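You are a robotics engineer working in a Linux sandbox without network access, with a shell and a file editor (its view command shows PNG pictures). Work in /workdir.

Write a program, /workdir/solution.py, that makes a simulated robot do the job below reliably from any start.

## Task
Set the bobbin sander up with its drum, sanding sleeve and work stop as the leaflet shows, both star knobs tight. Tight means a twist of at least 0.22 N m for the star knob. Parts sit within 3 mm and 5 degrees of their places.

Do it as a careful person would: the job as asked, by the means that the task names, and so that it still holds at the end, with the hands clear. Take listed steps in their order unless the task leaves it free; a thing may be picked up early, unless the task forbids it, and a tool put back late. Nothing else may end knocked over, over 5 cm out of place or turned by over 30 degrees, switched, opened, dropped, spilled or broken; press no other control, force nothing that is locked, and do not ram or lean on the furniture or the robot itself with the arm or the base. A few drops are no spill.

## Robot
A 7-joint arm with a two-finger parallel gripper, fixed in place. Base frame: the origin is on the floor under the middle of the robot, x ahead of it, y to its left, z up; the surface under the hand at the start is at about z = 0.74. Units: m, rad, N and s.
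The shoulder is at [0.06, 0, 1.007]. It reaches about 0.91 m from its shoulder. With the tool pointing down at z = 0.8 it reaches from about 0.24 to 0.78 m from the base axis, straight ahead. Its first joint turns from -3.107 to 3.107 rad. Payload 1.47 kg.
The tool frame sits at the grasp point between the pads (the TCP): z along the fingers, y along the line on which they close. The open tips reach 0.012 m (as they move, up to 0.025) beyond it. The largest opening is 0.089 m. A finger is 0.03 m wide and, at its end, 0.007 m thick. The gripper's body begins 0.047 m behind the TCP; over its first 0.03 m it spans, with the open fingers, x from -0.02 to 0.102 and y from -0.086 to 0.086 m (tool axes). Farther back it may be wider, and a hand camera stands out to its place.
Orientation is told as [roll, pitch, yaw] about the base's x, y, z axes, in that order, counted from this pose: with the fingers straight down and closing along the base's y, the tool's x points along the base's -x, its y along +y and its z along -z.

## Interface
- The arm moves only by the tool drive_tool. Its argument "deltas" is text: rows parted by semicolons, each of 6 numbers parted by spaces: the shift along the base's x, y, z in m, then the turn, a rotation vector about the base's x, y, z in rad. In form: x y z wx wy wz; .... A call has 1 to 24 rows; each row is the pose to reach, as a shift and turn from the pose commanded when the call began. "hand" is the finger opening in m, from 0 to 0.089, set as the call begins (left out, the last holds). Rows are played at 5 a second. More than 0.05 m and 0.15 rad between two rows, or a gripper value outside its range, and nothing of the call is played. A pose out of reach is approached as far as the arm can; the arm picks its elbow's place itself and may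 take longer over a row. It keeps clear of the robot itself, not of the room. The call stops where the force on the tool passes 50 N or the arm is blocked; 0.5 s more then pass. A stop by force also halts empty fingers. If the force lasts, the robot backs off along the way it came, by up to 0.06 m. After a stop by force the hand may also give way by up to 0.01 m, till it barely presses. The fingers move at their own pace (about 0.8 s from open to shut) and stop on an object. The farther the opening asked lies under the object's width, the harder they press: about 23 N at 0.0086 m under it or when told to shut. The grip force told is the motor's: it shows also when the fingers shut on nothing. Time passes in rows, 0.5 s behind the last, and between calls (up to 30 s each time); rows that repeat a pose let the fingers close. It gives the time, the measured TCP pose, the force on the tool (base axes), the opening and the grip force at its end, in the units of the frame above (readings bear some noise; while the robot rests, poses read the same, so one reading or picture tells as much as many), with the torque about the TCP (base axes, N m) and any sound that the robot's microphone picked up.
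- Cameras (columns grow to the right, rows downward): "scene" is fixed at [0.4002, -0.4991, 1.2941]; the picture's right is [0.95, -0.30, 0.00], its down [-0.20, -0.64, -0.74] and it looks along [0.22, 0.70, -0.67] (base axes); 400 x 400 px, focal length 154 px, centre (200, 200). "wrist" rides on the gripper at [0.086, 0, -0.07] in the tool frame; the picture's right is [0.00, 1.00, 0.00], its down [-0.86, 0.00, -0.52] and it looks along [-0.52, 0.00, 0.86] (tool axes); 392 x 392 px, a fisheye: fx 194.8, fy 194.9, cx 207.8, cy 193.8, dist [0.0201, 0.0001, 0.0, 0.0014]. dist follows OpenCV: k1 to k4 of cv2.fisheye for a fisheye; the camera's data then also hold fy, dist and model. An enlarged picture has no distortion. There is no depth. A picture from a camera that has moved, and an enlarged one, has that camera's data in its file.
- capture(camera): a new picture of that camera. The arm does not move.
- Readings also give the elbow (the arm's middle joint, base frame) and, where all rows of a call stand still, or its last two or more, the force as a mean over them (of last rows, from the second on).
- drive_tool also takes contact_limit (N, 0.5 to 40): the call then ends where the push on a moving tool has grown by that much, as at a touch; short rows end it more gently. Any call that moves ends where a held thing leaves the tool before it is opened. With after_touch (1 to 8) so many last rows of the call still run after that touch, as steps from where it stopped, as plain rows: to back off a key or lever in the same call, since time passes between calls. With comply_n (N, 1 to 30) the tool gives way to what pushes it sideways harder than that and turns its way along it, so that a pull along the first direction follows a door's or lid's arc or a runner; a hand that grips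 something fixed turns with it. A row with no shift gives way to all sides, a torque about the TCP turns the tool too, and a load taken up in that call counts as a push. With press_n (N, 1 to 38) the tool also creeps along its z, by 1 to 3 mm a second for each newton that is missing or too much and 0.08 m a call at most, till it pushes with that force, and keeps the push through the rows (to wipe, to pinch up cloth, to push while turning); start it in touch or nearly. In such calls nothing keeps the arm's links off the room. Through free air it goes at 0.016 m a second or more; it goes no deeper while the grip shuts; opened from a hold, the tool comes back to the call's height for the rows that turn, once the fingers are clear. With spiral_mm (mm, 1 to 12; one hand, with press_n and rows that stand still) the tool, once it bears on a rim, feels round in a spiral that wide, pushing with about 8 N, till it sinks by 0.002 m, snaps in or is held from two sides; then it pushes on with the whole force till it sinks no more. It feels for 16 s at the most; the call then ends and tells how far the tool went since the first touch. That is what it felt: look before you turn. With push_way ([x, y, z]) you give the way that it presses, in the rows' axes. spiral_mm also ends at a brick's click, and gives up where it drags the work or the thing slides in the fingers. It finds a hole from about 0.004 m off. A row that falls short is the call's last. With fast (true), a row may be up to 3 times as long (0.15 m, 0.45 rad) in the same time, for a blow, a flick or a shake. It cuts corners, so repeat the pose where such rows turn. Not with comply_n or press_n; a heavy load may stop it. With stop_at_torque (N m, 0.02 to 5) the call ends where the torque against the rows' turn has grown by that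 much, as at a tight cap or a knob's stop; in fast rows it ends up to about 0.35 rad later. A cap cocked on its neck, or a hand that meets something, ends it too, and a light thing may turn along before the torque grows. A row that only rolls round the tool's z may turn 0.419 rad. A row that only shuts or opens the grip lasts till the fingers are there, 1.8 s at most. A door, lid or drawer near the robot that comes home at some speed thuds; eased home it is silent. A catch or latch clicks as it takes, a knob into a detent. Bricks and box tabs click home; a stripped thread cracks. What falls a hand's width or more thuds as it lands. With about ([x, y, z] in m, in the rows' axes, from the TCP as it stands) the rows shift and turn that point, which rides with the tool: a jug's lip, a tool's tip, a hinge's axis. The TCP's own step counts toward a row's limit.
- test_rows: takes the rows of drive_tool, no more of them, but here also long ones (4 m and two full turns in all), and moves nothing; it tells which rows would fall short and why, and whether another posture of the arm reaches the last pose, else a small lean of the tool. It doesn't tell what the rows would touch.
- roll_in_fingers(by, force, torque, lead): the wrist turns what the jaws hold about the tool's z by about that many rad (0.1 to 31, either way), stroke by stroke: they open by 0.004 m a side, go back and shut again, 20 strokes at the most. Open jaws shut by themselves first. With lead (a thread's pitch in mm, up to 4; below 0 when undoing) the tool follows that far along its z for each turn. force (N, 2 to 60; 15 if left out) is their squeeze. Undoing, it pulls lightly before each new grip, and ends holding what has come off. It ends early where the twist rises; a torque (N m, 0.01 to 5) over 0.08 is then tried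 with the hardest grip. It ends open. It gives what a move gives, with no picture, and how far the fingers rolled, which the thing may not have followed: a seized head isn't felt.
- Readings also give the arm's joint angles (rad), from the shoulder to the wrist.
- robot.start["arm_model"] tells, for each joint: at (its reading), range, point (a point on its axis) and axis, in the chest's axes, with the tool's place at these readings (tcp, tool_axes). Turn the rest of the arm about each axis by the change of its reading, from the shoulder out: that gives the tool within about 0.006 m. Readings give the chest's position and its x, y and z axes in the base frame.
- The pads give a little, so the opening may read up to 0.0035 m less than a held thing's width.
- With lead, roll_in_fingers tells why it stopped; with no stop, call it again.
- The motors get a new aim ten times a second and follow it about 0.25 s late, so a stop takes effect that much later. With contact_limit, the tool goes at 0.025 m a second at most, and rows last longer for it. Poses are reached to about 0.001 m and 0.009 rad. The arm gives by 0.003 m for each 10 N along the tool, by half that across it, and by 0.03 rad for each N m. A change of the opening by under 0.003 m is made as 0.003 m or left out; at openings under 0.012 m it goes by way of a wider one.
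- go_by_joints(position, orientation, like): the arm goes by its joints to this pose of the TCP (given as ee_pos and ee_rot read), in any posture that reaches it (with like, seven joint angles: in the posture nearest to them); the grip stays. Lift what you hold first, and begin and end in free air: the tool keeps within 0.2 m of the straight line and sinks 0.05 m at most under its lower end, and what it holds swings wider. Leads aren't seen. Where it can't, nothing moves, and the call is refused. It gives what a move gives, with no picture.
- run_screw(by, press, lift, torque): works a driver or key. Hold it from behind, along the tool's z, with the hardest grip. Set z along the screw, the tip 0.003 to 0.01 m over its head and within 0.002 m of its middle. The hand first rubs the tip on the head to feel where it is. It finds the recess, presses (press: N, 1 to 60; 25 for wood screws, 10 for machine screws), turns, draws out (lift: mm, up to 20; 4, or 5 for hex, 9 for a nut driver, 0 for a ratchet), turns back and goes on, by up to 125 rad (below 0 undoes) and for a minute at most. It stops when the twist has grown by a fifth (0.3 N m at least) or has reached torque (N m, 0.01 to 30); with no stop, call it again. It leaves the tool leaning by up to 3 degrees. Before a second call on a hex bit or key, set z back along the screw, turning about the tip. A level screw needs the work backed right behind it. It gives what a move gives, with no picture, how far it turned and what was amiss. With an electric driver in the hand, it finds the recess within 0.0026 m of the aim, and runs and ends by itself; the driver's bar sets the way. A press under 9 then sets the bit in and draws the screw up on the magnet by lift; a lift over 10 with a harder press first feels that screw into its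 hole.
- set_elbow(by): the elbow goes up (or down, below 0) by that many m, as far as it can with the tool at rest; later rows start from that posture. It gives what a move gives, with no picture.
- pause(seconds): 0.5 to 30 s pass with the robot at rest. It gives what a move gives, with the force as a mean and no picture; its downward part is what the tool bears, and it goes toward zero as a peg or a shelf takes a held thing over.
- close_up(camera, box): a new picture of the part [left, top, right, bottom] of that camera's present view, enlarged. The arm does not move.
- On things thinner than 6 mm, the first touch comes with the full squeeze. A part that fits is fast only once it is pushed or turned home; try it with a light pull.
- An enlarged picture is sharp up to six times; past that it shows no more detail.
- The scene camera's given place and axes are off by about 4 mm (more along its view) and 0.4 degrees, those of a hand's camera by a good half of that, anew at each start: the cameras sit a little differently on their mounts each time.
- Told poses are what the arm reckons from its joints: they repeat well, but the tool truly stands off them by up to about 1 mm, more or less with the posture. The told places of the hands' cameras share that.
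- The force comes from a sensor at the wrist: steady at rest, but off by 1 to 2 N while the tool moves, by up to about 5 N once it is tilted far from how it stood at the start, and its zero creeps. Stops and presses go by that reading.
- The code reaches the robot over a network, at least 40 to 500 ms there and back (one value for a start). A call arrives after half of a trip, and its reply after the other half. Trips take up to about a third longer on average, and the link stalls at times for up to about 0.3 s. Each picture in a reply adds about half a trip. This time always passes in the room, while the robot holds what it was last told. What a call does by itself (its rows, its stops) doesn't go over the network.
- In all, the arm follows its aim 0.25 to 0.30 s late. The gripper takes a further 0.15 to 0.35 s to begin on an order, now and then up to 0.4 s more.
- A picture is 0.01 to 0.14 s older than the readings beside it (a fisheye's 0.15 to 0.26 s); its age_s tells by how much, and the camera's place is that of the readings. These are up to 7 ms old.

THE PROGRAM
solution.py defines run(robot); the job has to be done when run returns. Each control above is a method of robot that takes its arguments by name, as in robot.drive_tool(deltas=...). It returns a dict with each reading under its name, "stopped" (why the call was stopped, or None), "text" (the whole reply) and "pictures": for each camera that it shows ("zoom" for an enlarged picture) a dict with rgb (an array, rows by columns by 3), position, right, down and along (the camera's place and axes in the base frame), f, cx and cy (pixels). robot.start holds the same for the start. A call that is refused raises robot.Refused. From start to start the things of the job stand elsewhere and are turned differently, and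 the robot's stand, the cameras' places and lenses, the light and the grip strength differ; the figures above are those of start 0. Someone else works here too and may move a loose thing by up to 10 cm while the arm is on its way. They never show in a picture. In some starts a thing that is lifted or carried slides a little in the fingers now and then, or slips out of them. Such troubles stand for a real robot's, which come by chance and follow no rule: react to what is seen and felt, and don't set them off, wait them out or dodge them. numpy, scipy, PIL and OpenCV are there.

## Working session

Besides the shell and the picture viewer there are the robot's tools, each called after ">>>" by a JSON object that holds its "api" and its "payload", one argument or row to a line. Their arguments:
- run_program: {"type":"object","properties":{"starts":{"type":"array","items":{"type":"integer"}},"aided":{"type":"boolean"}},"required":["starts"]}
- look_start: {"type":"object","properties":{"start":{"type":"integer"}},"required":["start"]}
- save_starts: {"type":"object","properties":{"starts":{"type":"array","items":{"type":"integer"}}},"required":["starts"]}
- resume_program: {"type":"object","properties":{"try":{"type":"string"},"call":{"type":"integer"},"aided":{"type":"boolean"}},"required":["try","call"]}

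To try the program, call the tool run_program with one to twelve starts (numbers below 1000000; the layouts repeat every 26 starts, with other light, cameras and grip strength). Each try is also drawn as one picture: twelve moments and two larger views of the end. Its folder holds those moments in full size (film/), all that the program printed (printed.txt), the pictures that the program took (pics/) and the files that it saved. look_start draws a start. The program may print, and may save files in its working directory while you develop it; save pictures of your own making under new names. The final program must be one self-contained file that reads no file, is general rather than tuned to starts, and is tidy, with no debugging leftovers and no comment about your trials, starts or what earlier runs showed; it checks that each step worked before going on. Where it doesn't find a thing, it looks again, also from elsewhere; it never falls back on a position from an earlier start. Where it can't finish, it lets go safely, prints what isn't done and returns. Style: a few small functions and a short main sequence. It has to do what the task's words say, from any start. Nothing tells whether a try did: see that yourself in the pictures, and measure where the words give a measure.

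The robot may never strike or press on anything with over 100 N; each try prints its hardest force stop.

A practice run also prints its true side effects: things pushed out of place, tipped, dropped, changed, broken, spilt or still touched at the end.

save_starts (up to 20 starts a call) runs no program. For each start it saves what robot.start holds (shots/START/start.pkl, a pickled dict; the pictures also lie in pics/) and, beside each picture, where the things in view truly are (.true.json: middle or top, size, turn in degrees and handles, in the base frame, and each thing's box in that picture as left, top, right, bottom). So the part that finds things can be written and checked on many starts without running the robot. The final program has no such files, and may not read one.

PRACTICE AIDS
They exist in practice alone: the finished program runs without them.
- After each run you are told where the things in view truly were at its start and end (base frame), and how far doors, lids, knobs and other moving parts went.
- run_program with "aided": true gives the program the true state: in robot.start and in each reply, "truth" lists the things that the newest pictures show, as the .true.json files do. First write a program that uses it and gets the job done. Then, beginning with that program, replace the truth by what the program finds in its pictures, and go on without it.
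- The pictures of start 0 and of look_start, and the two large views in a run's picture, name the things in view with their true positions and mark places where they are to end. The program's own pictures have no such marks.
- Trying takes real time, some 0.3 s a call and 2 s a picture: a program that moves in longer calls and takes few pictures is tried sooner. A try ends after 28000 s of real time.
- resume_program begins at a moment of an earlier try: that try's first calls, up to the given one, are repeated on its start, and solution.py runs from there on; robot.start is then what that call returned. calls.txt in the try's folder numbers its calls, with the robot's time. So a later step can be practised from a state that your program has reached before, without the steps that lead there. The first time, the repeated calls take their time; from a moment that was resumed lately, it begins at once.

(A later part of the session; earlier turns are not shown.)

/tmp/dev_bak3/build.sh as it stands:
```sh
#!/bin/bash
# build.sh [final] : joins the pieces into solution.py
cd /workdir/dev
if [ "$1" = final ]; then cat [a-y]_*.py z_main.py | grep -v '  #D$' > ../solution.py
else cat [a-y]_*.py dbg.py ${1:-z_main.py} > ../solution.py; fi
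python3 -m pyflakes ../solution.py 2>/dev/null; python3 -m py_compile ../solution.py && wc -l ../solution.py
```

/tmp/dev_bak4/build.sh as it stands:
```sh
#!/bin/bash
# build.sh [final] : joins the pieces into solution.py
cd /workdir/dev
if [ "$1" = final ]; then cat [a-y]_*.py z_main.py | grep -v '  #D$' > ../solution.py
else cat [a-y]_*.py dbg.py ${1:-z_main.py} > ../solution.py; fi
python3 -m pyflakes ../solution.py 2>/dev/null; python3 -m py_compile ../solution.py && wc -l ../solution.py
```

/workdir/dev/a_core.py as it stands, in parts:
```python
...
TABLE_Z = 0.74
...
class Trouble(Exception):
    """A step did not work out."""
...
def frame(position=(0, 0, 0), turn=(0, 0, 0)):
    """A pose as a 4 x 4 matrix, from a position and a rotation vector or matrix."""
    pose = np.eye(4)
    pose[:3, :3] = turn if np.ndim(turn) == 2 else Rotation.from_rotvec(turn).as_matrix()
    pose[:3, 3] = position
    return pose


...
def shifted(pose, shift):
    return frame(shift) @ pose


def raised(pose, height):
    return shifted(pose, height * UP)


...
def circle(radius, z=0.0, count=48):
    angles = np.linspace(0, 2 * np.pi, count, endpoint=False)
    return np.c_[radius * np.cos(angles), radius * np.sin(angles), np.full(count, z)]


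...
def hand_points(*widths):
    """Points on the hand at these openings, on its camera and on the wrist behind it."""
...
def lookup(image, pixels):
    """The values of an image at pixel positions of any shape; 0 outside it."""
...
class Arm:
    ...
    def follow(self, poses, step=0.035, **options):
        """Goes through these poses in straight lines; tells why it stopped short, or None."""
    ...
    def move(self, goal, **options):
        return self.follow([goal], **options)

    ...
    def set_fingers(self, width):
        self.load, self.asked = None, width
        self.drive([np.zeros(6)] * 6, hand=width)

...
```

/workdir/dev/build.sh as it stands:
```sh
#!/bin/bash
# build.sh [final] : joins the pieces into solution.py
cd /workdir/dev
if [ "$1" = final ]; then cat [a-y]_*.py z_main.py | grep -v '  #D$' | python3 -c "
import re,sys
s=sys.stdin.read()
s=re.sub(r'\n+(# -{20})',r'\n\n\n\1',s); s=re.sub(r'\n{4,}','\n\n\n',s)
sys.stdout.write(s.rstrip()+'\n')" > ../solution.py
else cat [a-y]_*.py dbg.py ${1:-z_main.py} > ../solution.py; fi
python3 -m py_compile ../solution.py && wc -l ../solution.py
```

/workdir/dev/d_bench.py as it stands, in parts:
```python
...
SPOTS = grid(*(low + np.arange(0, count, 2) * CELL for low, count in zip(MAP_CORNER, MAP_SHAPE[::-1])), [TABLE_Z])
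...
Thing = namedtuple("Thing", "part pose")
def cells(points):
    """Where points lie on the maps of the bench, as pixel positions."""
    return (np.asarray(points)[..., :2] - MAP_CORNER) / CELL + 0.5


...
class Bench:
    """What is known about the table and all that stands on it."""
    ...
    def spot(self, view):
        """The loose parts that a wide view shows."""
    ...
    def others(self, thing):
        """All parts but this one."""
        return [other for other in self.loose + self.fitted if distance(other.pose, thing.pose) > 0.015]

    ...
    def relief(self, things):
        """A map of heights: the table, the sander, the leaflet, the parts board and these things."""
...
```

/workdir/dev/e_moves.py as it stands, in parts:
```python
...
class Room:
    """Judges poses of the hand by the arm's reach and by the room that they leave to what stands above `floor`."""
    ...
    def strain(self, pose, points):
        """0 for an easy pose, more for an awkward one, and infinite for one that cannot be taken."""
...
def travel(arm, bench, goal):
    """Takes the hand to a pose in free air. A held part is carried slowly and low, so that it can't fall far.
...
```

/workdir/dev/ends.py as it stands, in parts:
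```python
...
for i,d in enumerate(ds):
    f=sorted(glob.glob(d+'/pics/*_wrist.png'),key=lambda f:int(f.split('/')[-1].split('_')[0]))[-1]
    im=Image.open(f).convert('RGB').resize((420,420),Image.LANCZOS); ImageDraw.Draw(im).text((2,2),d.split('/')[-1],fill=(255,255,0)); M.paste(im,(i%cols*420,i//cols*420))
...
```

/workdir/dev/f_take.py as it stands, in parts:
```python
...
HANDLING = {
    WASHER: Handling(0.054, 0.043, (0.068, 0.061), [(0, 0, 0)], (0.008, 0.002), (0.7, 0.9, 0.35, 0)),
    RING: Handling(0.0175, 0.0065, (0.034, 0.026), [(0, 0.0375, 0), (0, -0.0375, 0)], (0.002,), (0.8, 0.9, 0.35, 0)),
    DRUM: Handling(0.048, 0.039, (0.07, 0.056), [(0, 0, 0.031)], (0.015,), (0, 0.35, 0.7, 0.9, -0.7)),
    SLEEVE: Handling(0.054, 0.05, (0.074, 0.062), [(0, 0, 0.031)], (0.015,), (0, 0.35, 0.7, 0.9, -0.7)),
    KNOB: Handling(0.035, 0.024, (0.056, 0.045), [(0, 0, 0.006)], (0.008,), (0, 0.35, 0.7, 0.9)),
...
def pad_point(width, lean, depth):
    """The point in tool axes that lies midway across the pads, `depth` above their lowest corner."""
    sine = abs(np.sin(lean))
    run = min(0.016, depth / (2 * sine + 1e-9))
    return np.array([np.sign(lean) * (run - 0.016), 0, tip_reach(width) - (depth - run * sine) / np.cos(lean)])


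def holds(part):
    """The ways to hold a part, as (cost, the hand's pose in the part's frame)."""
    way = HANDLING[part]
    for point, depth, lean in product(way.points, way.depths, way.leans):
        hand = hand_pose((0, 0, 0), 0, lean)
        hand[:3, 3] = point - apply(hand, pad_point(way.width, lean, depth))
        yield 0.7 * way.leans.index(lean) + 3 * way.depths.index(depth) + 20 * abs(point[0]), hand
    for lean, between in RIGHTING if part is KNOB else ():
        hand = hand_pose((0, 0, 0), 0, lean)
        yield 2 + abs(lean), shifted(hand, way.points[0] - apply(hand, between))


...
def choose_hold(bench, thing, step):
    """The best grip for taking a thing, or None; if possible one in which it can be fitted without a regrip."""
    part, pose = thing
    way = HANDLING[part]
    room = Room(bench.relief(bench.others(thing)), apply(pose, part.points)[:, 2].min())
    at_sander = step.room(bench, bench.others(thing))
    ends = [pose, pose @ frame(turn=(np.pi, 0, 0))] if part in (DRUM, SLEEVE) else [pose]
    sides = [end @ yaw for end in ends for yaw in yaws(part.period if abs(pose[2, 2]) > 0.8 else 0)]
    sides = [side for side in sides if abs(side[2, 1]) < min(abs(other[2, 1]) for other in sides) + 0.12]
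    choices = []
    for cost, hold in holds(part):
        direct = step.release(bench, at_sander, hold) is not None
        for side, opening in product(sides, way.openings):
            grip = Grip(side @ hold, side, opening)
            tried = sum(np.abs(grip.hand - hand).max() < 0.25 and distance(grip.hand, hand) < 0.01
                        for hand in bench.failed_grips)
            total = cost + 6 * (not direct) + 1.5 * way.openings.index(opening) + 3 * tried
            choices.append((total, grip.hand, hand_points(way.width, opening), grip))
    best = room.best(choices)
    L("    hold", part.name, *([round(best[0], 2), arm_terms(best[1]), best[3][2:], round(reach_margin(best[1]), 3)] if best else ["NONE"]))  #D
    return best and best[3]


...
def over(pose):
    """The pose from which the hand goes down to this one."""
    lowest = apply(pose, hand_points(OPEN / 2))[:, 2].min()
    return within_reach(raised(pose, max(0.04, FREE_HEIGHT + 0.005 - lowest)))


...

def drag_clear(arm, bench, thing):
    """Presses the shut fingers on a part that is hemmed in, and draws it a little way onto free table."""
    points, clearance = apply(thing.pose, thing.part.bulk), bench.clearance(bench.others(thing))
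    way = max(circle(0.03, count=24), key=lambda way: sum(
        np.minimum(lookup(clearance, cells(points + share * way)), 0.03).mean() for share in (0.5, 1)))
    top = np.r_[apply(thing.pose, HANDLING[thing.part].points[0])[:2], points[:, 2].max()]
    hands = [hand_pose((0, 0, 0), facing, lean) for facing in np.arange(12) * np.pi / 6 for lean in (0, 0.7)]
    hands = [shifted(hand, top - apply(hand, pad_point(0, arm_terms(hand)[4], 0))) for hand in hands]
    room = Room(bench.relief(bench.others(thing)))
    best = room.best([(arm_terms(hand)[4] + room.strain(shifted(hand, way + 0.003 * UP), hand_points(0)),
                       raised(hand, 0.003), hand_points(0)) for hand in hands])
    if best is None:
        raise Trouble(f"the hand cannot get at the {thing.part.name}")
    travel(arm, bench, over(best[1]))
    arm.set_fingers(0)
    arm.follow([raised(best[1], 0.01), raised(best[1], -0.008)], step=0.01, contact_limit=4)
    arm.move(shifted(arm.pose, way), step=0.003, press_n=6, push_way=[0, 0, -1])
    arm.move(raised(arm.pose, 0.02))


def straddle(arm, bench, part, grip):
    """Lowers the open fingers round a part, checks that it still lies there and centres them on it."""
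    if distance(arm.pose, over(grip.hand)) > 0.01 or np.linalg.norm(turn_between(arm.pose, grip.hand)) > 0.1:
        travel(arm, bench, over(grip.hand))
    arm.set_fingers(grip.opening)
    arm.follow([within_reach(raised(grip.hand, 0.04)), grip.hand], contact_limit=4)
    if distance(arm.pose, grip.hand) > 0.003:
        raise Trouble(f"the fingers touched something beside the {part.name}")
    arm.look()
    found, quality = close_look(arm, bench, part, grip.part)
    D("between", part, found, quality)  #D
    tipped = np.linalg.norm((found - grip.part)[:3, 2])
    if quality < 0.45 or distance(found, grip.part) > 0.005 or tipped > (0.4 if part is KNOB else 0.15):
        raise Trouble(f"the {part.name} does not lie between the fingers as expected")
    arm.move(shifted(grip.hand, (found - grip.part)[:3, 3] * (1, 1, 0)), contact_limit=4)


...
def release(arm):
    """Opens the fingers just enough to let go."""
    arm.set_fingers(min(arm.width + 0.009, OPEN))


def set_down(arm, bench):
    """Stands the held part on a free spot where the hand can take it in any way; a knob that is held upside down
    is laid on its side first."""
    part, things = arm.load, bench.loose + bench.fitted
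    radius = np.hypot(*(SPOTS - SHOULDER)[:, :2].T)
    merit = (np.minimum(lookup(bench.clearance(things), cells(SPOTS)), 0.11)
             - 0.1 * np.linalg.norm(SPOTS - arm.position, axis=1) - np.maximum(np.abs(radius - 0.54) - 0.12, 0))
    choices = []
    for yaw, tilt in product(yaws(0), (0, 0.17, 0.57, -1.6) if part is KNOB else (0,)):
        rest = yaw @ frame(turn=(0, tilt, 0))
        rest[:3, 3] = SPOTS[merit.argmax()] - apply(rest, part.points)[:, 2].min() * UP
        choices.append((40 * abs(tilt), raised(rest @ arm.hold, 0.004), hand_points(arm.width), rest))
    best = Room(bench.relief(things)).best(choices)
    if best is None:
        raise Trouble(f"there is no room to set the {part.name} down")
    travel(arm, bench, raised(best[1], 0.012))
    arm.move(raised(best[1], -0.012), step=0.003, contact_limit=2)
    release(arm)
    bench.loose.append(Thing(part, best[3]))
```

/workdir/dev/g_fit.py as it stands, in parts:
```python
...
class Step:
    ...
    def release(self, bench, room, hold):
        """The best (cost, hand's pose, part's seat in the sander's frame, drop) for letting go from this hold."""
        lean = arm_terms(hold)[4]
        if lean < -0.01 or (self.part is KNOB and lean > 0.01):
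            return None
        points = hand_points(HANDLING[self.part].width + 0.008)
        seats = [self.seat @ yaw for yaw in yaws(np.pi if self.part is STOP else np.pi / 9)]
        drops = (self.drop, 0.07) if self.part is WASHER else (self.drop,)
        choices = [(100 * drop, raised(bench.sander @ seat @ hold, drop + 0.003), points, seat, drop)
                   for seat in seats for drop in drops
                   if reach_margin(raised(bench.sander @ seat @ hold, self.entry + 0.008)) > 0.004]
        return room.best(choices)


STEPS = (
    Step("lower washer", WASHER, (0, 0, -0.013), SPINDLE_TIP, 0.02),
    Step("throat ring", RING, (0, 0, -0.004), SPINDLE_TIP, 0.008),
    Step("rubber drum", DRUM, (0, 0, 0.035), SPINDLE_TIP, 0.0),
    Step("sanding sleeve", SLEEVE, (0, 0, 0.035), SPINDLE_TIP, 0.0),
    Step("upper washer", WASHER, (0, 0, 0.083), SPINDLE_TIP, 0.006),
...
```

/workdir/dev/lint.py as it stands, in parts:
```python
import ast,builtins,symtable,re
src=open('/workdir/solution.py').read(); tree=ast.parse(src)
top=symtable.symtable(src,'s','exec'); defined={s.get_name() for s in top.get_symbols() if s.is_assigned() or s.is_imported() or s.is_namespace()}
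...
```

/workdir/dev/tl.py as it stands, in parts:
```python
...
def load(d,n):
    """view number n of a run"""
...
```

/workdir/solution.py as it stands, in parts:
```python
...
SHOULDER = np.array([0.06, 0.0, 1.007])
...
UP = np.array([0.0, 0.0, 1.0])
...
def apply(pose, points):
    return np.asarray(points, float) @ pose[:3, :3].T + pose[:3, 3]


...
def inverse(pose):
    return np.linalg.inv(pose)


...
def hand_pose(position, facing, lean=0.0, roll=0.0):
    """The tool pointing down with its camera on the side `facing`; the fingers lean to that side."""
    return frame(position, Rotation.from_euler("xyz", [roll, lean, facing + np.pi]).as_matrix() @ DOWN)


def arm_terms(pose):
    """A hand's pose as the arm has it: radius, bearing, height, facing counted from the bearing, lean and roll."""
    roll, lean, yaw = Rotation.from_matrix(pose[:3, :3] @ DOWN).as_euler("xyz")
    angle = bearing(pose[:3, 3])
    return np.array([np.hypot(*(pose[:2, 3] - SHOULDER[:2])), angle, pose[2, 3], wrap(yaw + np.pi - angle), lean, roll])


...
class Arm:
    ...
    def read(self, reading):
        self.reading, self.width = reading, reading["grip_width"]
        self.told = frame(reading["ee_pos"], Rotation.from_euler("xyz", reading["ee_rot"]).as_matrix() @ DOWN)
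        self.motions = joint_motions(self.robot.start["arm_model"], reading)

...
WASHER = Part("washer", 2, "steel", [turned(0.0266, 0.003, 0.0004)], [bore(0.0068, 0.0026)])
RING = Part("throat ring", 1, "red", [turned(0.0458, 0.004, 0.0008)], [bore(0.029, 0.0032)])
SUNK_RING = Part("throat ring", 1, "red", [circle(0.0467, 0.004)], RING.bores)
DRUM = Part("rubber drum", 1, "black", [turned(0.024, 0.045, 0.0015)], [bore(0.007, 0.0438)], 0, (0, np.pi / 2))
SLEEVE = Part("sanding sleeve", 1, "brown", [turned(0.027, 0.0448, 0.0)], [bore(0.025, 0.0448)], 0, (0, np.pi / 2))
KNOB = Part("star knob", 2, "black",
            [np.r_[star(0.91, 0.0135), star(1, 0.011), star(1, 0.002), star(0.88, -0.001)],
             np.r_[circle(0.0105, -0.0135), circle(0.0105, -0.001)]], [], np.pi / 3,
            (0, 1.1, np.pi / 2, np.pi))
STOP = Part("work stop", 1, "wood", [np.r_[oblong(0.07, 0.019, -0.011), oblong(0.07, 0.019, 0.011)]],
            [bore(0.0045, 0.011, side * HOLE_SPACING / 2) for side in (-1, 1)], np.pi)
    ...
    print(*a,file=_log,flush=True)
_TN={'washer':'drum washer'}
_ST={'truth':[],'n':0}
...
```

```bash
cd /workdir && cat > dev/lay.py <<'EOF'
"""the 26 layouts from the saved truths"""
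import pickle,glob,json,os,sys,numpy as np
os.chdir('/tmp')
exec(open('/workdir/solution.py').read())
L=lambda *a:None
NAMES={'drum washer':WASHER,'throat ring':RING,'rubber drum':DRUM,'sanding sleeve':SLEEVE,'work stop':STOP,'star knob':KNOB}
def layouts():
    out={}
    for d in sorted(glob.glob('/workdir/shots/*')):
        s=int(os.path.basename(d))%26
        for f in glob.glob(d+'/pics/*.true.json'):
            t=json.load(open(f)); t=t if isinstance(t,list) else t['things']
            cur=out.setdefault(s,[])
            for x in t:
                if not any(x['name']==y['name'] and np.linalg.norm(np.subtract(x['centre'],y['centre']))<0.01 for y in cur): cur.append(x)
    return out
def datas():
    out={}
    for f in sorted(glob.glob('/workdir/runs/*/data.pkl')):
        d=pickle.load(open(f,'rb'))
        if 'leaflet' in d and 'top' in d: out[int(f.split('start')[1].split('/')[0])%26]=d
    return out
if __name__=='__main__':
    LY,DT=layouts(),datas()
    for s in range(26):
        d=DT.get(s)
        print(s,len([x for x in LY[s] if x['name'] in NAMES]), None if d is None else (np.round(d['S'][:2,3],3),round(np.degrees(np.arctan2(d['S'][1,0],d['S'][0,0])))),end=' ')
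        for x in LY[s]:
            if x['name'] in NAMES and NAMES[x['name']] not in (WASHER,):
                p=np.array(x['centre']); r=np.hypot(*(p-SHOULDER)[:2])
                print(x['name'][-5:],'%.2f'%r,(np.round(apply(inverse(d['S']),p)[:2],2) if d else ''),end=' ')
        print()
EOF
python3 dev/lay.py
```

```text
0 8 (array([0.554, 0.111]), 0)  ring 0.64 [0.02 0.27]  drum 0.69 [ 0.17 -0.29] leeve 0.61 [ 0.03 -0.43]  stop 0.38 [-0.16 -0.28]  knob 0.46 [-0.17 -0.43]  knob 0.46 [-0.04 -0.18] 
1 8 (array([0.491, 0.436]), 45)  ring 0.68 [0.  0.3]  drum 0.71 [ 0.05 -0.26] leeve 0.74 [ 0.03 -0.36]  stop 0.81 [ 0.17 -0.22]  knob 0.61 [-0.12 -0.36]  knob 0.60 [-0.08 -0.29] 
2 8 (array([0.605, 0.01 ]), 0)  ring 0.59 [-0.02  0.26]  drum 0.56 [-0.11 -0.36] leeve 0.61 [-0.02 -0.33]  stop 0.54 [-0.05 -0.22]  knob 0.68 [ 0.09 -0.26]  knob 0.39 [-0.2  -0.21] 
3 8 (array([0.605, 0.011]), 0)  ring 0.54 [-0.08  0.28]  drum 0.74 [ 0.16 -0.24] leeve 0.40 [-0.25 -0.29]  stop 0.58 [-0.   -0.22]  knob 0.64 [ 0.   -0.34]  knob 0.53 [-0.11 -0.32] 
4 8 (array([ 0.556, -0.041]), 0)  ring 0.61 [0.06 0.28]  drum 0.50 [-0.06 -0.21] leeve 0.55 [-0.18 -0.41]  stop 0.65 [ 0.1  -0.22]  knob 0.41 [-0.21 -0.26]  knob 0.73 [ 0.04 -0.46] 
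5 8 (array([0.606, 0.06 ]), 0)  ring 0.68 [0.04 0.28]  drum 0.51 [-0.16 -0.39] leeve 0.81 [ 0.23 -0.31]  stop 0.52 [-0.04 -0.19]  knob 0.66 [ 0.03 -0.39]  knob 0.44 [-0.17 -0.27] 
6 8 (array([0.492, 0.436]), 45)  ring 0.73 [0.06 0.27]  drum 0.66 [-0.04 -0.34] leeve 0.77 [ 0.07 -0.34]  stop 0.63 [-0.01 -0.18]  knob 0.68 [-0.08 -0.41]  knob 0.45 [-0.21 -0.2 ] 
7 8 (array([0.555, 0.11 ]), 0)  ring 0.74 [0.13 0.29]  drum 0.56 [ 0.04 -0.26] leeve 0.52 [-0.07 -0.41]  stop 0.40 [-0.11 -0.22]  knob 0.67 [ 0.14 -0.33]  knob 0.29 [-0.27 -0.29] 
8 8 (array([ 0.605, -0.04 ]), 0)  ring 0.59 [-0.    0.29]  drum 0.66 [-0.05 -0.39] leeve 0.36 [-0.19 -0.04]  stop 0.50 [-0.1  -0.21]  knob 0.56 [-0.09 -0.29]  knob 0.70 [ 0.09 -0.25] 
9 8 (array([0.555, 0.11 ]), 0)  ring 0.56 [-0.06  0.23]  drum 0.37 [-0.14 -0.22] leeve 0.63 [ 0.13 -0.21]  stop 0.49 [-0.01 -0.2 ]  knob 0.55 [ 0.03 -0.28]  knob 0.31 [-0.19 -0.04] 
10 8 (array([0.385, 0.542]), 45)  ring 0.71 [-0.05  0.29]  drum 0.33 [-0.29 -0.2 ] leeve 0.70 [ 0.08 -0.27]  stop 0.39 [-0.23 -0.06]  knob 0.47 [-0.16 -0.27]  knob 0.84 [ 0.21 -0.32] 
11 8 (array([0.555, 0.212]), 0)  ring 0.75 [0.1  0.25]  drum 0.66 [ 0.16 -0.26] leeve 0.60 [ 0.04 -0.47]  stop 0.40 [-0.13 -0.38]  knob 0.49 [-0.01 -0.18]  knob 0.27 [-0.23 -0.18] 
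12 8 (array([0.607, 0.058]), 0)  ring 0.73 [0.08 0.3 ]  drum 0.54 [-0.02 -0.18] leeve 0.54 [-0.07 -0.31]  stop 0.36 [-0.24 -0.25]  knob 0.49 [-0.2 -0.4]  knob 0.70 [ 0.11 -0.29] 
13 8 (array([0.555, 0.11 ]), 0)  ring 0.70 [0.07 0.3 ]  drum 0.71 [ 0.17 -0.35] leeve 0.30 [-0.28 -0.32]  stop 0.40 [-0.12 -0.24]  knob 0.53 [-0.04 -0.39]  knob 0.51 [ 0.01 -0.2 ] 
14 8 (array([0.605, 0.01 ]), 0)  ring 0.59 [-0.05  0.31]  drum 0.48 [-0.12 -0.22] leeve 0.76 [ 0.16 -0.3 ]  stop 0.61 [ 0.04 -0.17]  knob 0.40 [-0.15 -0.06]  knob 0.36 [-0.26 -0.23] 
15 8 (array([0.457, 0.542]), 45)  ring 0.71 [-0.06  0.26]  drum 0.45 [-0.25 -0.28] leeve 0.64 [-0.09 -0.37]  stop 0.68 [ 0.01 -0.22]  knob 0.57 [-0.1  -0.17]  knob 0.71 [-0.06 -0.48] 
16 8 (array([0.605, 0.11 ]), 0)  ring 0.76 [0.14 0.23]  drum 0.47 [-0.14 -0.36] leeve 0.69 [ 0.12 -0.28]  stop 0.40 [-0.15 -0.2 ]  knob 0.60 [ 0.05 -0.17]  knob 0.61 [ 0.03 -0.31] 
17 8 (array([0.454, 0.473]), 45)  ring 0.60 [-0.08  0.23]  drum 0.40 [-0.21 -0.07] leeve 0.69 [-0.02 -0.4 ]  stop 0.48 [-0.21 -0.32]  knob 0.64 [ 0.   -0.23]  knob 0.40 [-0.24 -0.2 ] 
18 8 (array([0.605, 0.06 ]), 0)  ring 0.68 [0.04 0.29]  drum 0.41 [-0.15 -0.13] leeve 0.63 [-0.02 -0.41]  stop 0.68 [ 0.08 -0.34]  knob 0.51 [-0.06 -0.22]  knob 0.58 [ 0.01 -0.24] 
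19 8 (array([0.456, 0.471]), 45)  ring 0.70 [-0.02  0.32]  drum 0.50 [-0.17 -0.28] leeve 0.65 [ 0.02 -0.18]  stop 0.58 [-0.15 -0.4 ]  knob 0.45 [-0.17 -0.06]  knob 0.80 [ 0.13 -0.34] 
20 8 None  ring 0.72   drum 0.38  leeve 0.52   stop 0.40   knob 0.71   knob 0.52  
21 8 None  ring 0.73   drum 0.51  leeve 0.58   stop 0.41   knob 0.68   knob 0.52  
22 8 None  ring 0.54   drum 0.69  leeve 0.32   stop 0.60   knob 0.63   knob 0.32  
23 8 None  ring 0.56   drum 0.39  leeve 0.77   stop 0.70   knob 0.56   knob 0.54  
24 8 (array([0.555, 0.211]), 0)  ring 0.71 [0.02 0.28]  drum 0.67 [ 0.17 -0.32] leeve 0.41 [-0.08 -0.21]  stop 0.35 [-0.19 -0.03]  knob 0.56 [ 0.05 -0.33]  knob 0.29 [-0.2  -0.22] 
25 8 None  ring 0.56   drum 0.73  leeve 0.42   stop 0.58   knob 0.50   knob 0.81  
```

```bash
cd /workdir && python3 - <<'EOF'
import re
p='dev/f_take.py'; s=open(p).read()
old='''    """The ways to hold a part, as (cost, the hand's pose in the part's frame)."""
    way = HANDLING[part]
    for point, depth, lean in product(way.points, way.depths, way.leans):
        hand = hand_pose((0, 0, 0), 0, lean)
        hand[:3, 3] = point - apply(hand, pad_point(way.width, lean, depth))
        yield 0.7 * way.leans.index(lean) + 3 * way.depths.index(depth) + 20 * abs(point[0]), hand
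'''
new='''    """The ways to hold a part, as (cost, the hand's pose in the part's frame). A work stop that lies crosswise and
    far off is only reached with the hand rolled."""
    way = HANDLING[part]
    rolls = (0, 0.15, -0.15, 0.3, -0.3, 0.45, -0.45) if part is STOP else (0,)
    for point, depth, lean, roll in product(way.points, way.depths, way.leans, rolls):
        hand = hand_pose((0, 0, 0), 0, lean, roll)
        hand[:3, 3] = point + 0.022 * abs(roll) * UP - apply(hand, pad_point(way.width, lean, depth))
        yield 0.7 * way.leans.index(lean) + 3 * way.depths.index(depth) + 20 * abs(point[0]) + 8 * abs(roll), hand
'''
assert old in s; s=s.replace(old,new); open(p,'w').write(s)
p='dev/g_fit.py'; s=open(p).read()
old='''        lean = arm_terms(hold)[4]
        if lean < -0.01 or (self.part is KNOB and lean > 0.01):
'''
print(old in s)
EOF
grep -n "step.release\|\.release(" dev/*.py; sed -n 1118,1135p runs/015_start1/solution.py
```

```text
True
dev/f_take.py:103:        direct = step.release(bench, at_sander, hold) is not None
dev/g_fit.py:116:    choice = step.release(bench, room, arm.hold)
        """The fitted parts that the hand has to keep clear of; it works close to those on the same axis."""
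        seat = bench.sander @ self.seat
        return [thing for thing in bench.fitted if np.linalg.norm(thing.pose[:2, 3] - seat[:2, 3]) > 0.05]

    def release(self, bench, room, hold):
        """The best (cost, hand's pose, part's seat in the sander's frame, drop) for letting go from this hold."""
        lean, roll = arm_terms(hold)[4:]
        if abs(roll) > 0.01 or lean < -0.01 or (self.part is KNOB and lean > 0.01):
            return None
        way = HANDLING[self.part]
        seats = [self.seat @ yaw for yaw in yaws(np.pi if self.part is STOP else np.pi / 9)]
        drops = (self.drop, 0.07) if self.part is WASHER else (self.drop,)
        choices = [(100 * drop, raised(bench.sander @ seat @ hold, drop + 0.003), hand_points(way.width + 0.008), seat, drop)
                   for seat in seats for drop in drops
                   if reach_margin(raised(bench.sander @ seat @ hold, self.entry + 0.008)) > 0.004]
        return room.best(choices)
```

```bash
cd /workdir && python3 - <<'EOF'
p='dev/g_fit.py'; s=open(p).read()
old='''        lean = arm_terms(hold)[4]
        if lean < -0.01 or (self.part is KNOB and lean > 0.01):
'''
new='''        lean, roll = arm_terms(hold)[4:]
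        if abs(roll) > 0.01 or lean < -0.01 or (self.part is KNOB and lean > 0.01):
'''
s=s.replace(old,new); open(p,'w').write(s)

p='dev/f_take.py'; s=open(p).read()
a=s.index('def drag_clear'); b=s.index('def straddle')
new='''def remoteness(points):
    """How far these points lie outside the belt round the arm in which the hand can take things in any way."""
    return np.maximum(np.abs(np.linalg.norm((points - SHOULDER)[..., :2], axis=-1) - 0.54) - 0.12, 0)


def choose_drag(bench, thing):
    """The pose in which the shut fingers touch a part's top, and a short way that leads it to a better spot."""
    points, clearance = apply(thing.pose, thing.part.bulk), bench.clearance(bench.others(thing))

    def merit(way):
        gaps = np.minimum(lookup(clearance, cells(points + np.outer((0.5, 1), way)[:, None])), 0.03)
        return 2 * gaps.mean() - 0.5 * np.mean(gaps < 0.002) - remoteness(thing.pose[:3, 3] + way)

    way = max(circle(0.03, count=24), key=merit)
    top = np.r_[apply(thing.pose, HANDLING[thing.part].points[0])[:2], points[:, 2].max()]
    hands = [hand_pose((0, 0, 0), facing, lean) for facing in np.arange(24) * np.pi / 12 for lean in (0, 0.7, 0.95)]
    hands = [shifted(hand, top + 0.003 * UP - apply(hand, pad_point(0, arm_terms(hand)[4], 0))) for hand in hands]
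    room = Room(bench.relief(bench.others(thing)))
    best = room.best([(arm_terms(hand)[4] + room.strain(shifted(hand, way), hand_points(0)), hand, hand_points(0))
                      for hand in hands])
    if best is None:
        raise Trouble(f"the hand cannot get at the {thing.part.name}")
    return raised(best[1], -0.003), way


def drag_clear(arm, bench, thing):
    """Presses the shut fingers on a part that is hemmed in or too far off, and draws it onto free table."""
    touch, way = choose_drag(bench, thing)
    L("    drag", arm_terms(touch), way)  #D
    travel(arm, bench, over(touch))
    arm.set_fingers(0)
    arm.follow([raised(touch, 0.013), raised(touch, -0.005)], step=0.01, contact_limit=4)
    arm.move(shifted(arm.pose, way), step=0.003, press_n=6, push_way=[0, 0, -1])
    arm.move(raised(arm.pose, 0.02))


'''
s=s[:a]+new+s[b:]
old='''    radius = np.hypot(*(SPOTS - SHOULDER)[:, :2].T)
    merit = (np.minimum(lookup(bench.clearance(things), cells(SPOTS)), 0.11)
             - 0.1 * np.linalg.norm(SPOTS - arm.position, axis=1) - np.maximum(np.abs(radius - 0.54) - 0.12, 0))
'''
new='''    merit = (np.minimum(lookup(bench.clearance(things), cells(SPOTS)), 0.11)
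             - 0.1 * np.linalg.norm(SPOTS - arm.position, axis=1) - remoteness(SPOTS))
'''
assert old in s; s=s.replace(old,new); open(p,'w').write(s)
EOF
dev/build.sh; nproc
cat > dev/syn.py <<'EOF'
"""planner on made-up layouts"""
import sys,time
exec(open('/workdir/dev/lay.py').read().split("if __name__")[0])
from multiprocessing import Pool
DT=datas(); LY=layouts()
def bench_of(d):
    B=Bench.__new__(Bench)
    B.table,B.sander,B.top,B.leaflet,B.loose=d['table'],d['S'],d['top'].astype(np.float32),d['leaflet'],[]
    B.board,B.failed_grips,B.fitted=d.get('board'),[],[]
    return B
def real(s):
    B=bench_of(DT[s])
    for x in LY[s]:
        if x['name'] in NAMES:
            p=NAMES[x['name']]
            B.loose.append(Thing(p,frame(x['centre'],np.radians(x['yaw']+(90 if p is STOP else 0))*UP)))
    return B
def made(seed):
    rng=np.random.default_rng(seed)
    s=rng.choice(sorted(DT)); B=real(s); B.loose=[t for t in B.loose if t.part in (WASHER,RING)]
    for p in (STOP,DRUM,SLEEVE,KNOB,KNOB):
        cl=B.clearance(B.loose)
        while True:
            c=apply(B.sander,(rng.uniform(-0.31,0.26),rng.uniform(-0.5,0.0),0)); c[2]=TABLE_Z+p.half[2]
            r=np.hypot(*(c-SHOULDER)[:2])
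            pose=frame(c,rng.uniform(0,7)*UP)
            if 0.26<r<RMAX and lookup(cl,cells(apply(pose,p.bulk))).min()>GAP: break
        B.loose.append(Thing(p,pose))
    return B
class FakeArm: pass
def play(B):
    notes=[]
    for step in STEPS:
        thing=min((t for t in B.loose if t.part is step.part),key=lambda t:np.hypot(*(t.pose[:2,3]-B.sander[:2,3])))
        tag=f"{step.name} r={np.hypot(*(thing.pose[:3,3]-SHOULDER)[:2]):.2f}"
        for k in range(8):
            g=choose_hold(B,thing,step)
            if g:
                hold=inverse(g.part)@g.hand
                if step.release(B,step.room(B,B.others(thing)),hold) is None: notes.append(tag+' regrip'+(' rolled' if abs(arm_terms(hold)[5])>0.01 else ''))
                break
            try: touch,way=choose_drag(B,thing)
            except Trouble: notes.append(tag+' STUCK'); break
            new=Thing(thing.part,shifted(thing.pose,way))
            gap=lookup(B.clearance(B.others(thing)),cells(apply(new.pose,new.part.bulk))).min()
            notes.append(tag+' drag'+(' HIT' if gap<0.001 else ''))
            B.loose=[new if t is thing else t for t in B.loose]; thing=new
        else: notes.append(tag+' ENDLESS')
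        B.loose=[t for t in B.loose if t is not thing]; B.fitted.append(Thing(step.part,B.sander@step.seat))
    return notes
def one(a):
    return a,play(real(a[1]) if a[0]=='real' else made(a[1]))
RMAX,GAP=0.87,0.02
if __name__=='__main__':
    n0,n1=int(sys.argv[1]),int(sys.argv[2]); RMAX,GAP=float(sys.argv[3]),float(sys.argv[4])
    jobs=([('real',s) for s in sorted(DT)] if n0==0 else [])+[('made',k) for k in range(n0,n1)]
    t=time.time()
    with Pool(os.cpu_count()) as P:
        for a,notes in P.imap(one,jobs):
            if a[0]=='real' and notes or any('drag' in n or 'STUCK' in n or 'rolled' in n for n in notes): print(a,notes,flush=True)
    print(time.time()-t)
EOF
OMP_NUM_THREADS=1 timeout 550 python3 dev/syn.py 0 100 0.87 0.02
```

```text
1545 ../solution.py
2
('real', 1) ['work stop r=0.81 regrip rolled']
('real', 4) ["stud's star knob r=0.73 regrip"]
('real', 10) ["stud's star knob r=0.84 regrip"]
('real', 14) ['work stop r=0.61 regrip rolled']
('real', 16) ["spindle's star knob r=0.60 drag"]
('real', 19) ["stud's star knob r=0.80 regrip"]
('made', 12) ['work stop r=0.85 drag', 'work stop r=0.85 regrip rolled']
('made', 25) ['work stop r=0.80 regrip rolled']
('made', 58) ['work stop r=0.83 regrip rolled', "stud's star knob r=0.75 regrip"]
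('made', 69) ['work stop r=0.74 regrip rolled']
111.6237907409668
```

```bash
cd /workdir && cat runs/028_start14/printed.txt; dev/lg 028_start14 "STEP work stop" 40 | cut -c1-200; cat runs/028_start16/printed.txt;  dev/lg 028_start16 "STEP spindle" 30 | cut -c1-200
```

```text
Trying again, as the work stop had to be drawn clear.
The sander is set up.
STEP work stop
    hold work stop NONE
  #318 drive {'hand': 0.089, 'n': 14} t=707.5 p=[0.6466, -0.1622, 0.8774] r=[0.0, 0.592, 2.869] F=[-0.8, 0.6, 0.5] w=0.0884 g=0.0 
  #319 pause {'seconds': 0.5} t=708.7 p=[0.6467, -0.162, 0.8778] r=[0.0, 0.592, 2.871] F=[-0.6, 0.8, 0.5] w=0.0884 g=0.0
  #320 pause {'seconds': 0.5} t=709.8 p=[0.6467, -0.162, 0.8777] r=[0.0, 0.592, 2.871] F=[-0.7, 0.8, 0.6] w=0.0884 g=0.1
    spot work stop [ 0.6475 -0.1622  0.7508] 1.0 0.77 0.97
    close work stop @322 [ 0.6472 -0.1626  0.751 ] q=0.94 tilt=[-0.  0.] | true [0.648, -0.162, 0.751] tilt 0 yaw 86.0 err=[-0.8 -0.6  0. ]
    hold work stop NONE
  #323 drive {'hand': 0.089, 'n': 5} t=712.3 p=[0.6437, -0.1606, 0.8769] r=[-0.004, 0.697, 2.613] F=[-0.6, 0.7, 0.8] w=0.0884 g=0.1 
  #324 drive {'hand': 0, 'n': 6} t=715.1 p=[0.6438, -0.1605, 0.8769] r=[-0.004, 0.697, 2.613] F=[-0.9, 0.4, 0.9] w=0.0 g=21.1
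  #325 drive {'cl': 4, 'n': 10} t=719.6 p=[0.6437, -0.1598, 0.789] r=[-0.002, 0.698, 2.613] F=[-0.7, 0.7, 1.4] w=0.0 g=20.6 stopped in row 10: CONTACT
  #326 drive {'press_n': 6, 'push_way': [0, 0, -1], 'n': 11} t=722.4 p=[0.6445, -0.1897, 0.7889] r=[-0.002, 0.703, 2.62] F=[-1.4, 2.6, 6.1] w=0.0 g=22.0 
  #327 drive {'n': 1} t=723.3 p=[0.6435, -0.1899, 0.806] r=[0.0, 0.702, 2.62] F=[-1.0, 0.6, 1.0] w=0.0 g=21.0 
TROUBLE the work stop had to be drawn clear
  #328 pause {'seconds': 0.5} t=724.4 p=[0.6436, -0.1897, 0.806] r=[0.0, 0.702, 2.62] F=[-1.0, 0.5, 0.9] w=0.0 g=20.1
  #330 pause {'seconds': 0.5} t=725.5 p=[0.6436, -0.1897, 0.806] r=[0.0, 0.702, 2.62] F=[-0.9, 0.6, 0.8] w=0.0 g=21.1
    NOTE work stop [0.65, -0.19, 0.751] tilt 0
    NOTE work stop [0.65, -0.19, 0.751] tilt 0
  #332 drive {'n': 2} t=727.5 p=[0.6446, -0.1905, 0.8724] r=[0.0, 0.702, 2.62] F=[-1.1, 0.6, 0.5] w=0.0 g=20.9 
  #333 drive {'hand': 0.089, 'n': 20} t=732.2 p=[0.6108, 0.0966, 0.9303] r=[-0.002, 0.035, -2.978] F=[-0.3, 0.3, 0.6] w=0.0887 g=0.1 
  #334 drive {'hand': 0.089, 'n': 2} t=734.0 p=[0.604, 0.1104, 0.9296] r=[0.005, -0.005, -2.941] F=[-0.7, 0.7, 0.3] w=0.0887 g=0.0 
  #335 pause {'seconds': 0.5} t=735.1 p=[0.6042, 0.1102, 0.9298] r=[0.005, -0.005, -2.941] F=[-0.6, 0.5, 0.4] w=0.0887 g=0.0
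  #336 pause {'seconds': 0.5} t=736.1 p=[0.6042, 0.1102, 0.9297] r=[0.005, -0.005, -2.941] F=[-0.7, 0.4, 0.4] w=0.0887 g=0.1
    check work stop @338 [0.6048 0.1093 0.7795] q=0.06 tilt=[ 0. -0.] off=[-0.7 -0.1  2.1] rot=[0.  0.  0.4] | true [0.65, -0.19, 0.751] tilt 0 yaw 71.0 err=[-45.2 299.3  28.5]
    colour 0.0
  #339 drive {'hand': 0.089, 'n': 8} t=738.5 p=[0.6054, 0.1095, 0.9309] r=[0.0, -0.007, -2.344] F=[-0.8, 0.3, 0.8] w=0.0887 g=0.0 
  #340 pause {'seconds': 0.5} t=739.6 p=[0.6053, 0.1095, 0.931] r=[0.0, -0.007, -2.344] F=[-0.8, 0.5, 0.8] w=0.0887 g=0.0
    check work stop @342 [0.6058 0.1093 0.7775] q=0.05 tilt=[-0. -0.] off=[ 0.1 -0.3  0.1] rot=[ 0.  -0.  -0.7] | true [0.65, -0.19, 0.751] tilt 0 yaw 71.0 err=[-44.2 299.3  26.5]
    colour 0.0
    hold work stop NONE
  #343 drive {'hand': 0.089, 'n': 20} t=744.8 p=[0.6467, -0.1612, 0.88] r=[-0.007, 0.601, 2.873] F=[-0.8, 1.1, 0.8] w=0.0887 g=0.0 
  #344 drive {'hand': 0.089, 'n': 1} t=745.6 p=[0.6475, -0.1627, 0.8775] r=[0.003, 0.599, 2.868] F=[-0.7, 0.3, 0.7] w=0.0887 g=0.0 
  #345 pause {'seconds': 0.5} t=746.6 p=[0.6474, -0.1621, 0.8772] r=[0.003, 0.599, 2.87] F=[-0.7, 0.7, 1.0] w=0.0887 g=0.0
  #346 pause {'seconds': 0.5} t=747.7 p=[0.6474, -0.1621, 0.8772] r=[0.003, 0.599, 2.87] F=[-0.5, 0.6, 1.0] w=0.0887 g=0.0
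    spot work stop [ 0.6499 -0.1913  0.7508] 1.0 0.82 0.65
    spot star knob [ 0.6389 -0.1464  0.7555] 0.45 0.56 0.33
    spot star knob [ 0.6328 -0.1501  0.7582] 0.0 0.59 0.43
    spot star knob [ 0.6359 -0.147   0.7535] -1.0 0.55 0.27
    close work stop @348 [ 0.6496 -0.191   0.7511] q=0.64 tilt=[0.  0.1] | true [0.65, -0.19, 0.751] tilt 0 yaw 71.0 err=[-0.4 -1.   0.1]
    hold work stop 0.0 [ 0.6153 -0.313   0.7728 -0.0234  0.7003  0.0032] (0.058,) 0.24
  #349 drive {'hand': 0.089, 'n': 4} t=750.3 p=[0.6445, -0.1889, 0.8775] r=[0.005, 0.693, 2.812] F=[-0.8, 0.5, 0.7] w=0.0887 g=0.0 
Trying again, as the star knob had to be drawn clear.
The sander is set up.
STEP spindle's star knob
  #231 drive {'hand': 0.089, 'n': 14} t=471.0 p=[0.6588, -0.0591, 0.8782] r=[0.002, 0.597, 3.042] F=[-0.7, 1.0, 0.1] w=0.0883 g=0.1 
  #232 pause {'seconds': 0.5} t=472.4 p=[0.6589, -0.059, 0.8786] r=[0.002, 0.597, 3.042] F=[-0.8, 1.0, 0.2] w=0.0888 g=0.0
  #233 pause {'seconds': 0.5} t=473.7 p=[0.6589, -0.059, 0.8785] r=[0.002, 0.597, 3.042] F=[-0.8, 1.0, 0.3] w=0.0888 g=0.0
    spot star knob [ 0.6383 -0.201   0.7535] 1.0 0.97 1.0
    spot star knob [ 0.6573 -0.0585  0.7535] 1.0 0.84 0.87
    spot star knob [ 0.6548 -0.0559  0.7555] 0.45 0.8 0.67
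    spot star knob [ 0.6565 -0.0633  0.7582] -0.0 0.74 0.45
    spot star knob [ 0.6554 -0.0595  0.7536] -1.0 0.78 0.74
    close star knob @235 [ 0.657  -0.0589  0.7535] q=0.98 tilt=[ 0. -0.] | true [0.658, -0.059, 0.753] tilt 0 yaw -59.0 err=[-1.   0.1  0.5]
    hold star knob NONE
  #236 drive {'hand': 0.089, 'n': 4} t=477.4 p=[0.653, -0.0591, 0.8779] r=[0.003, 0.696, -3.138] F=[-0.8, 0.9, 0.4] w=0.0888 g=0.1 
  #237 drive {'hand': 0, 'n': 6} t=480.4 p=[0.6536, -0.0582, 0.8777] r=[0.002, 0.703, -3.138] F=[-1.1, 0.9, 0.3] w=0.0 g=22.0
  #238 drive {'cl': 4, 'n': 9} t=485.0 p=[0.6532, -0.0594, 0.7955] r=[0.002, 0.703, -3.138] F=[-1.0, 1.0, 0.4] w=0.0 g=21.6 stopped in row 9: CONTACT
  #239 drive {'press_n': 6, 'push_way': [0, 0, -1], 'n': 11} t=488.1 p=[0.6549, -0.0892, 0.7952] r=[-0.002, 0.707, 3.14] F=[-0.7, 1.8, 5.5] w=0.0 g=21.5 
  #240 drive {'n': 1} t=489.1 p=[0.6531, -0.0889, 0.8102] r=[-0.004, 0.698, 3.138] F=[-1.0, 1.0, 0.1] w=0.0 g=20.5 
TROUBLE the star knob had to be drawn clear
  #241 pause {'seconds': 0.5} t=490.5 p=[0.6534, -0.0891, 0.8105] r=[-0.002, 0.698, 3.14] F=[-1.1, 1.0, 0.1] w=0.0 g=21.0
  #242 pause {'seconds': 0.5} t=491.9 p=[0.6534, -0.0891, 0.8105] r=[-0.002, 0.698, 3.14] F=[-0.8, 1.0, 0.2] w=0.0 g=21.3
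  #244 pause {'seconds': 0.5} t=493.8 p=[0.6534, -0.0891, 0.8105] r=[-0.002, 0.698, 3.14] F=[-1.1, 1.0, 0.1] w=0.0 g=21.4
    NOTE star knob [0.66, -0.089, 0.753] tilt 0
    NOTE star knob [0.66, -0.089, 0.753] tilt 0
  #246 drive {'n': 2} t=495.7 p=[0.653, -0.0886, 0.8742] r=[-0.002, 0.698, 3.14] F=[-0.8, 1.1, 0.2] w=0.0 g=21.4 
  #247 drive {'hand': 0.089, 'n': 16} t=500.8 p=[0.6049, 0.1098, 0.9317] r=[0.003, 0.007, -2.943] F=[0.5, 0.4, 0.0] w=0.0883 g=0.1 
  #248 pause {'seconds': 0.5} t=502.1 p=[0.6052, 0.1095, 0.9316] r=[0.003, -0.002, -2.943] F=[0.5, 0.4, -0.1] w=0.0883 g=0.1
  #249 pause {'seconds': 0.5} t=503.5 p=[0.6051, 0.1095, 0.9317] r=[0.003, -0.002, -2.943] F=[0.5, 0.5, -0.2] w=0.0883 g=0.0
    check star knob @251 [0.6044 0.1102 0.866 ] q=0.18 tilt=[-0.  0.] off=[-0.2  0.3  0.1] rot=[ -0.   -0.  -29.3] | true [0.66, -0.089, 0.753] tilt 0 yaw -59.0 err=[-55.6 199.2 113. ]
    colour 0.08
  #252 drive {'hand': 0.089, 'n': 8} t=507.1 p=[0.605, 0.1104, 0.9306] r=[-0.002, 0.002, -2.339] F=[0.5, 0.5, -0.1] w=0.0883 g=0.1 
  #253 pause {'seconds': 0.5} t=508.4 p=[0.6051, 0.1103, 0.9307] r=[-0.002, 0.002, -2.34] F=[0.6, 0.5, -0.1] w=0.0883 g=0.0
    check star knob @255 [0.6058 0.1088 0.8719] q=0.20 tilt=[-0. -0.] off=[ 0.9 -1.   6.2] rot=[ 0.  -0.  29.4] | true [0.66, -0.089, 0.753] tilt 0 yaw -59.0 err=[-54.2 197.8 118.9]
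```

```bash
cd /workdir && python3 - <<'EOF'
p='dev/f_take.py'; s=open(p).read()
old=s[s.index('def holds(part):'):s.index('    for point, depth, lean, roll in product')]
new='''def remoteness(points):
    """How far these points lie outside the belt round the arm in which the hand can take things in any way."""
    return np.maximum(np.abs(np.linalg.norm((points - SHOULDER)[..., :2], axis=-1) - 0.54) - 0.12, 0)


def holds(part, spot):
    """The ways to hold a part at this spot, as (cost, the hand's pose in the part's frame). A work stop that lies
    crosswise and far off is only reached with the hand rolled."""
    way = HANDLING[part]
    rolls = (0, 0.15, -0.15, 0.3, -0.3, 0.45, -0.45) if part is STOP and remoteness(spot) > 0.05 else (0,)
'''
s=s.replace(old,new)
a=s.rindex('def remoteness'); b=s.index('def choose_drag'); s=s[:a]+s[b:]
s=s.replace('for cost, hold in holds(part):','for cost, hold in holds(part, pose[:3, 3]):')
open(p,'w').write(s)
EOF
dev/build.sh; grep -n "remoteness" solution.py;  OMP_NUM_THREADS=1 timeout 570 python3 dev/syn.py 0 420 0.87 0.004
```

```text
1545 ../solution.py
1040:def remoteness(points):
1049:    rolls = (0, 0.15, -0.15, 0.3, -0.3, 0.45, -0.45) if part is STOP and remoteness(spot) > 0.05 else (0,)
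1140:        return 2 * gaps.mean() - 0.5 * np.mean(gaps < 0.002) - remoteness(thing.pose[:3, 3] + way)
1214:             - 0.1 * np.linalg.norm(SPOTS - arm.position, axis=1) - remoteness(SPOTS))
('real', 1) ['work stop r=0.81 regrip rolled']
('real', 4) ["stud's star knob r=0.73 regrip"]
('real', 10) ["stud's star knob r=0.84 regrip"]
('real', 14) ['work stop r=0.61 drag']
('real', 16) ["spindle's star knob r=0.60 drag"]
('real', 19) ["stud's star knob r=0.80 regrip"]
('made', 6) ['rubber drum r=0.75 drag']
('made', 12) ['work stop r=0.85 drag', 'work stop r=0.85 regrip rolled']
('made', 13) ["spindle's star knob r=0.81 drag", "spindle's star knob r=0.81 drag", "spindle's star knob r=0.81 regrip"]
('made', 18) ['rubber drum r=0.80 drag', 'rubber drum r=0.80 drag', "stud's star knob r=0.81 regrip"]
('made', 34) ["stud's star knob r=0.87 drag", "stud's star knob r=0.87 regrip"]
('made', 53) ["spindle's star knob r=0.84 drag", "spindle's star knob r=0.84 drag", "spindle's star knob r=0.84 regrip", "stud's star knob r=0.78 regrip"]
('made', 58) ['work stop r=0.83 regrip rolled', "stud's star knob r=0.75 regrip"]
('made', 59) ["spindle's star knob r=0.85 drag", "spindle's star knob r=0.85 regrip"]
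('made', 69) ['work stop r=0.74 regrip rolled']
('made', 104) ['work stop r=0.74 regrip rolled', "stud's star knob r=0.80 regrip"]
('made', 118) ['work stop r=0.87 regrip rolled']
('made', 119) ['work stop r=0.85 drag', 'work stop r=0.85 regrip rolled']
('made', 135) ["stud's star knob r=0.86 drag", "stud's star knob r=0.86 drag", "stud's star knob r=0.86 regrip"]
('made', 154) ['work stop r=0.79 regrip rolled', "stud's star knob r=0.73 regrip"]
('made', 155) ['work stop r=0.77 regrip rolled', "stud's star knob r=0.73 regrip"]
('made', 165) ['work stop r=0.82 regrip rolled']
('made', 198) ['work stop r=0.86 drag', 'work stop r=0.86 regrip rolled']
('made', 199) ['work stop r=0.77 regrip rolled']
('made', 209) ["spindle's star knob r=0.71 drag", "spindle's star knob r=0.71 regrip"]
('made', 230) ["spindle's star knob r=0.79 drag", "spindle's star knob r=0.79 regrip", "stud's star knob r=0.80 regrip"]
('made', 253) ["spindle's star knob r=0.52 drag", "stud's star knob r=0.76 regrip"]
('made', 255) ['work stop r=0.86 drag', 'work stop r=0.86 drag', 'work stop r=0.86 regrip rolled']
('made', 261) ['work stop r=0.80 regrip rolled']
('made', 267) ['work stop r=0.82 regrip rolled']
('made', 275) ['work stop r=0.83 regrip rolled']
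('made', 279) ['work stop r=0.82 regrip rolled']
('made', 280) ["spindle's star knob r=0.68 drag"]
('made', 287) ['work stop r=0.84 drag', 'work stop r=0.84 regrip rolled']
('made', 291) ['work stop r=0.77 regrip rolled']
('made', 307) ['work stop r=0.57 drag']
('made', 320) ['work stop r=0.81 regrip rolled']
('made', 333) ['work stop r=0.81 regrip rolled']
('made', 352) ["spindle's star knob r=0.80 drag", "spindle's star knob r=0.80 regrip"]
('made', 370) ['work stop r=0.73 regrip rolled']
('made', 375) ['work stop r=0.78 regrip rolled']
('made', 379) ["stud's star knob r=0.77 drag", "stud's star knob r=0.77 regrip"]
('made', 381) ['work stop r=0.86 regrip rolled']
('made', 393) ['work stop r=0.83 regrip rolled']
('made', 397) ['work stop r=0.78 regrip rolled', "stud's star knob r=0.75 regrip"]
('made', 413) ['sanding sleeve r=0.81 drag', "stud's star knob r=0.80 regrip"]
445.42060589790344
```

```bash
cd /workdir && ls runs/030_start26/pics | grep png | tr '\n' ' ' | sed 's/_wrist.png/w/g; s/_zoom.png/z/g'; echo; ls runs/030_start31/pics | grep png | tr '\n' ' ' | sed 's/_wrist.png/w/g; s/_zoom.png/z/g'; python3 - <<'EOF'
import glob,os
from PIL import Image, ImageDraw
fs=sorted(glob.glob('/workdir/runs/030_start26/pics/*_wrist.png'))
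fs=fs[24:24+48]
cols,size=8,200
M=Image.new('RGB',(cols*size,(len(fs)+cols-1)//cols*size))
for i,f in enumerate(fs):
    im=Image.open(f).convert('RGB').resize((size,size),Image.LANCZOS); ImageDraw.Draw(im).text((2,2),os.path.basename(f)[:3],fill=(255,255,0)); M.paste(im,(i%cols*size,i//cols*size))
M.save('/tmp/a.png')
EOF
```

```text
000_scene.png 000w 005w 010w 015w 019w 025w 029w 032w 037w 041w 046w 051w 052z 059w 060z 068w 069z 072w 073z 085w 086z 092w 093z 099w 100z 109w 110z 113w 114z 119w 120z 123w 124z 131w 132z 145w 146z 151w 152z 159w 160z 169w 170z 179w 180z 184w 185z 189w 190z 196w 197z 210w 211z 214w 215z 220w 221z 225w 226z 235w 236z 242w 243z 249w 250z 255w 256z 265w 266z 269w 270z 279w 280z 285w 286z 292w 293z 301w 302z 305w 306z 311w 316w 321w 322z 329w 330z 337w 338z 342w 343z 348w 349z 358w 359z 364w 365z 369w 370z 375w 376z 385w 386z 394w 395z 399w 400z 403w 404z 413w 414z 418w 419z 424w 425z 432w 433z 440w 441z 493w 494z 499w 500z 509w 510z 513w 514z 519w 523w 526w 527z 532w 533z 541w 542z 547w 548z 557w 558z 562w 563z 569w 570z 578w 579z 585w 586z 636w 637z 
000_scene.png 000w 005w 009w 014w 019w 023w 026w 031w 036w 041w 045w 050w 051z 057w 058z 067w 068z 073w 074z 083w 084z 088w 089z 094w 095z 102w 103z 108w 109z 113w 114z 125w 126z 138w 139z 144w 145z 150w 151z 160w 161z 168w 169z 174w 175z 180w 181z 189w 190z 197w 198z 203w 204z 210w 211z 220w 221z 227w 228z 234w 235z 241w 242z 252w 253z 259w 260z 312w 313z 316w 317z 322w 323z 333w 334z 338w 339z 342w 343z 353w 354z 357w 358z 361w 362z 367w 368z 375w 376z 382w 383z 386w 387z 392w 396w 397z 403w 404z 412w 413z 420w 421z 472w 473z 
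```

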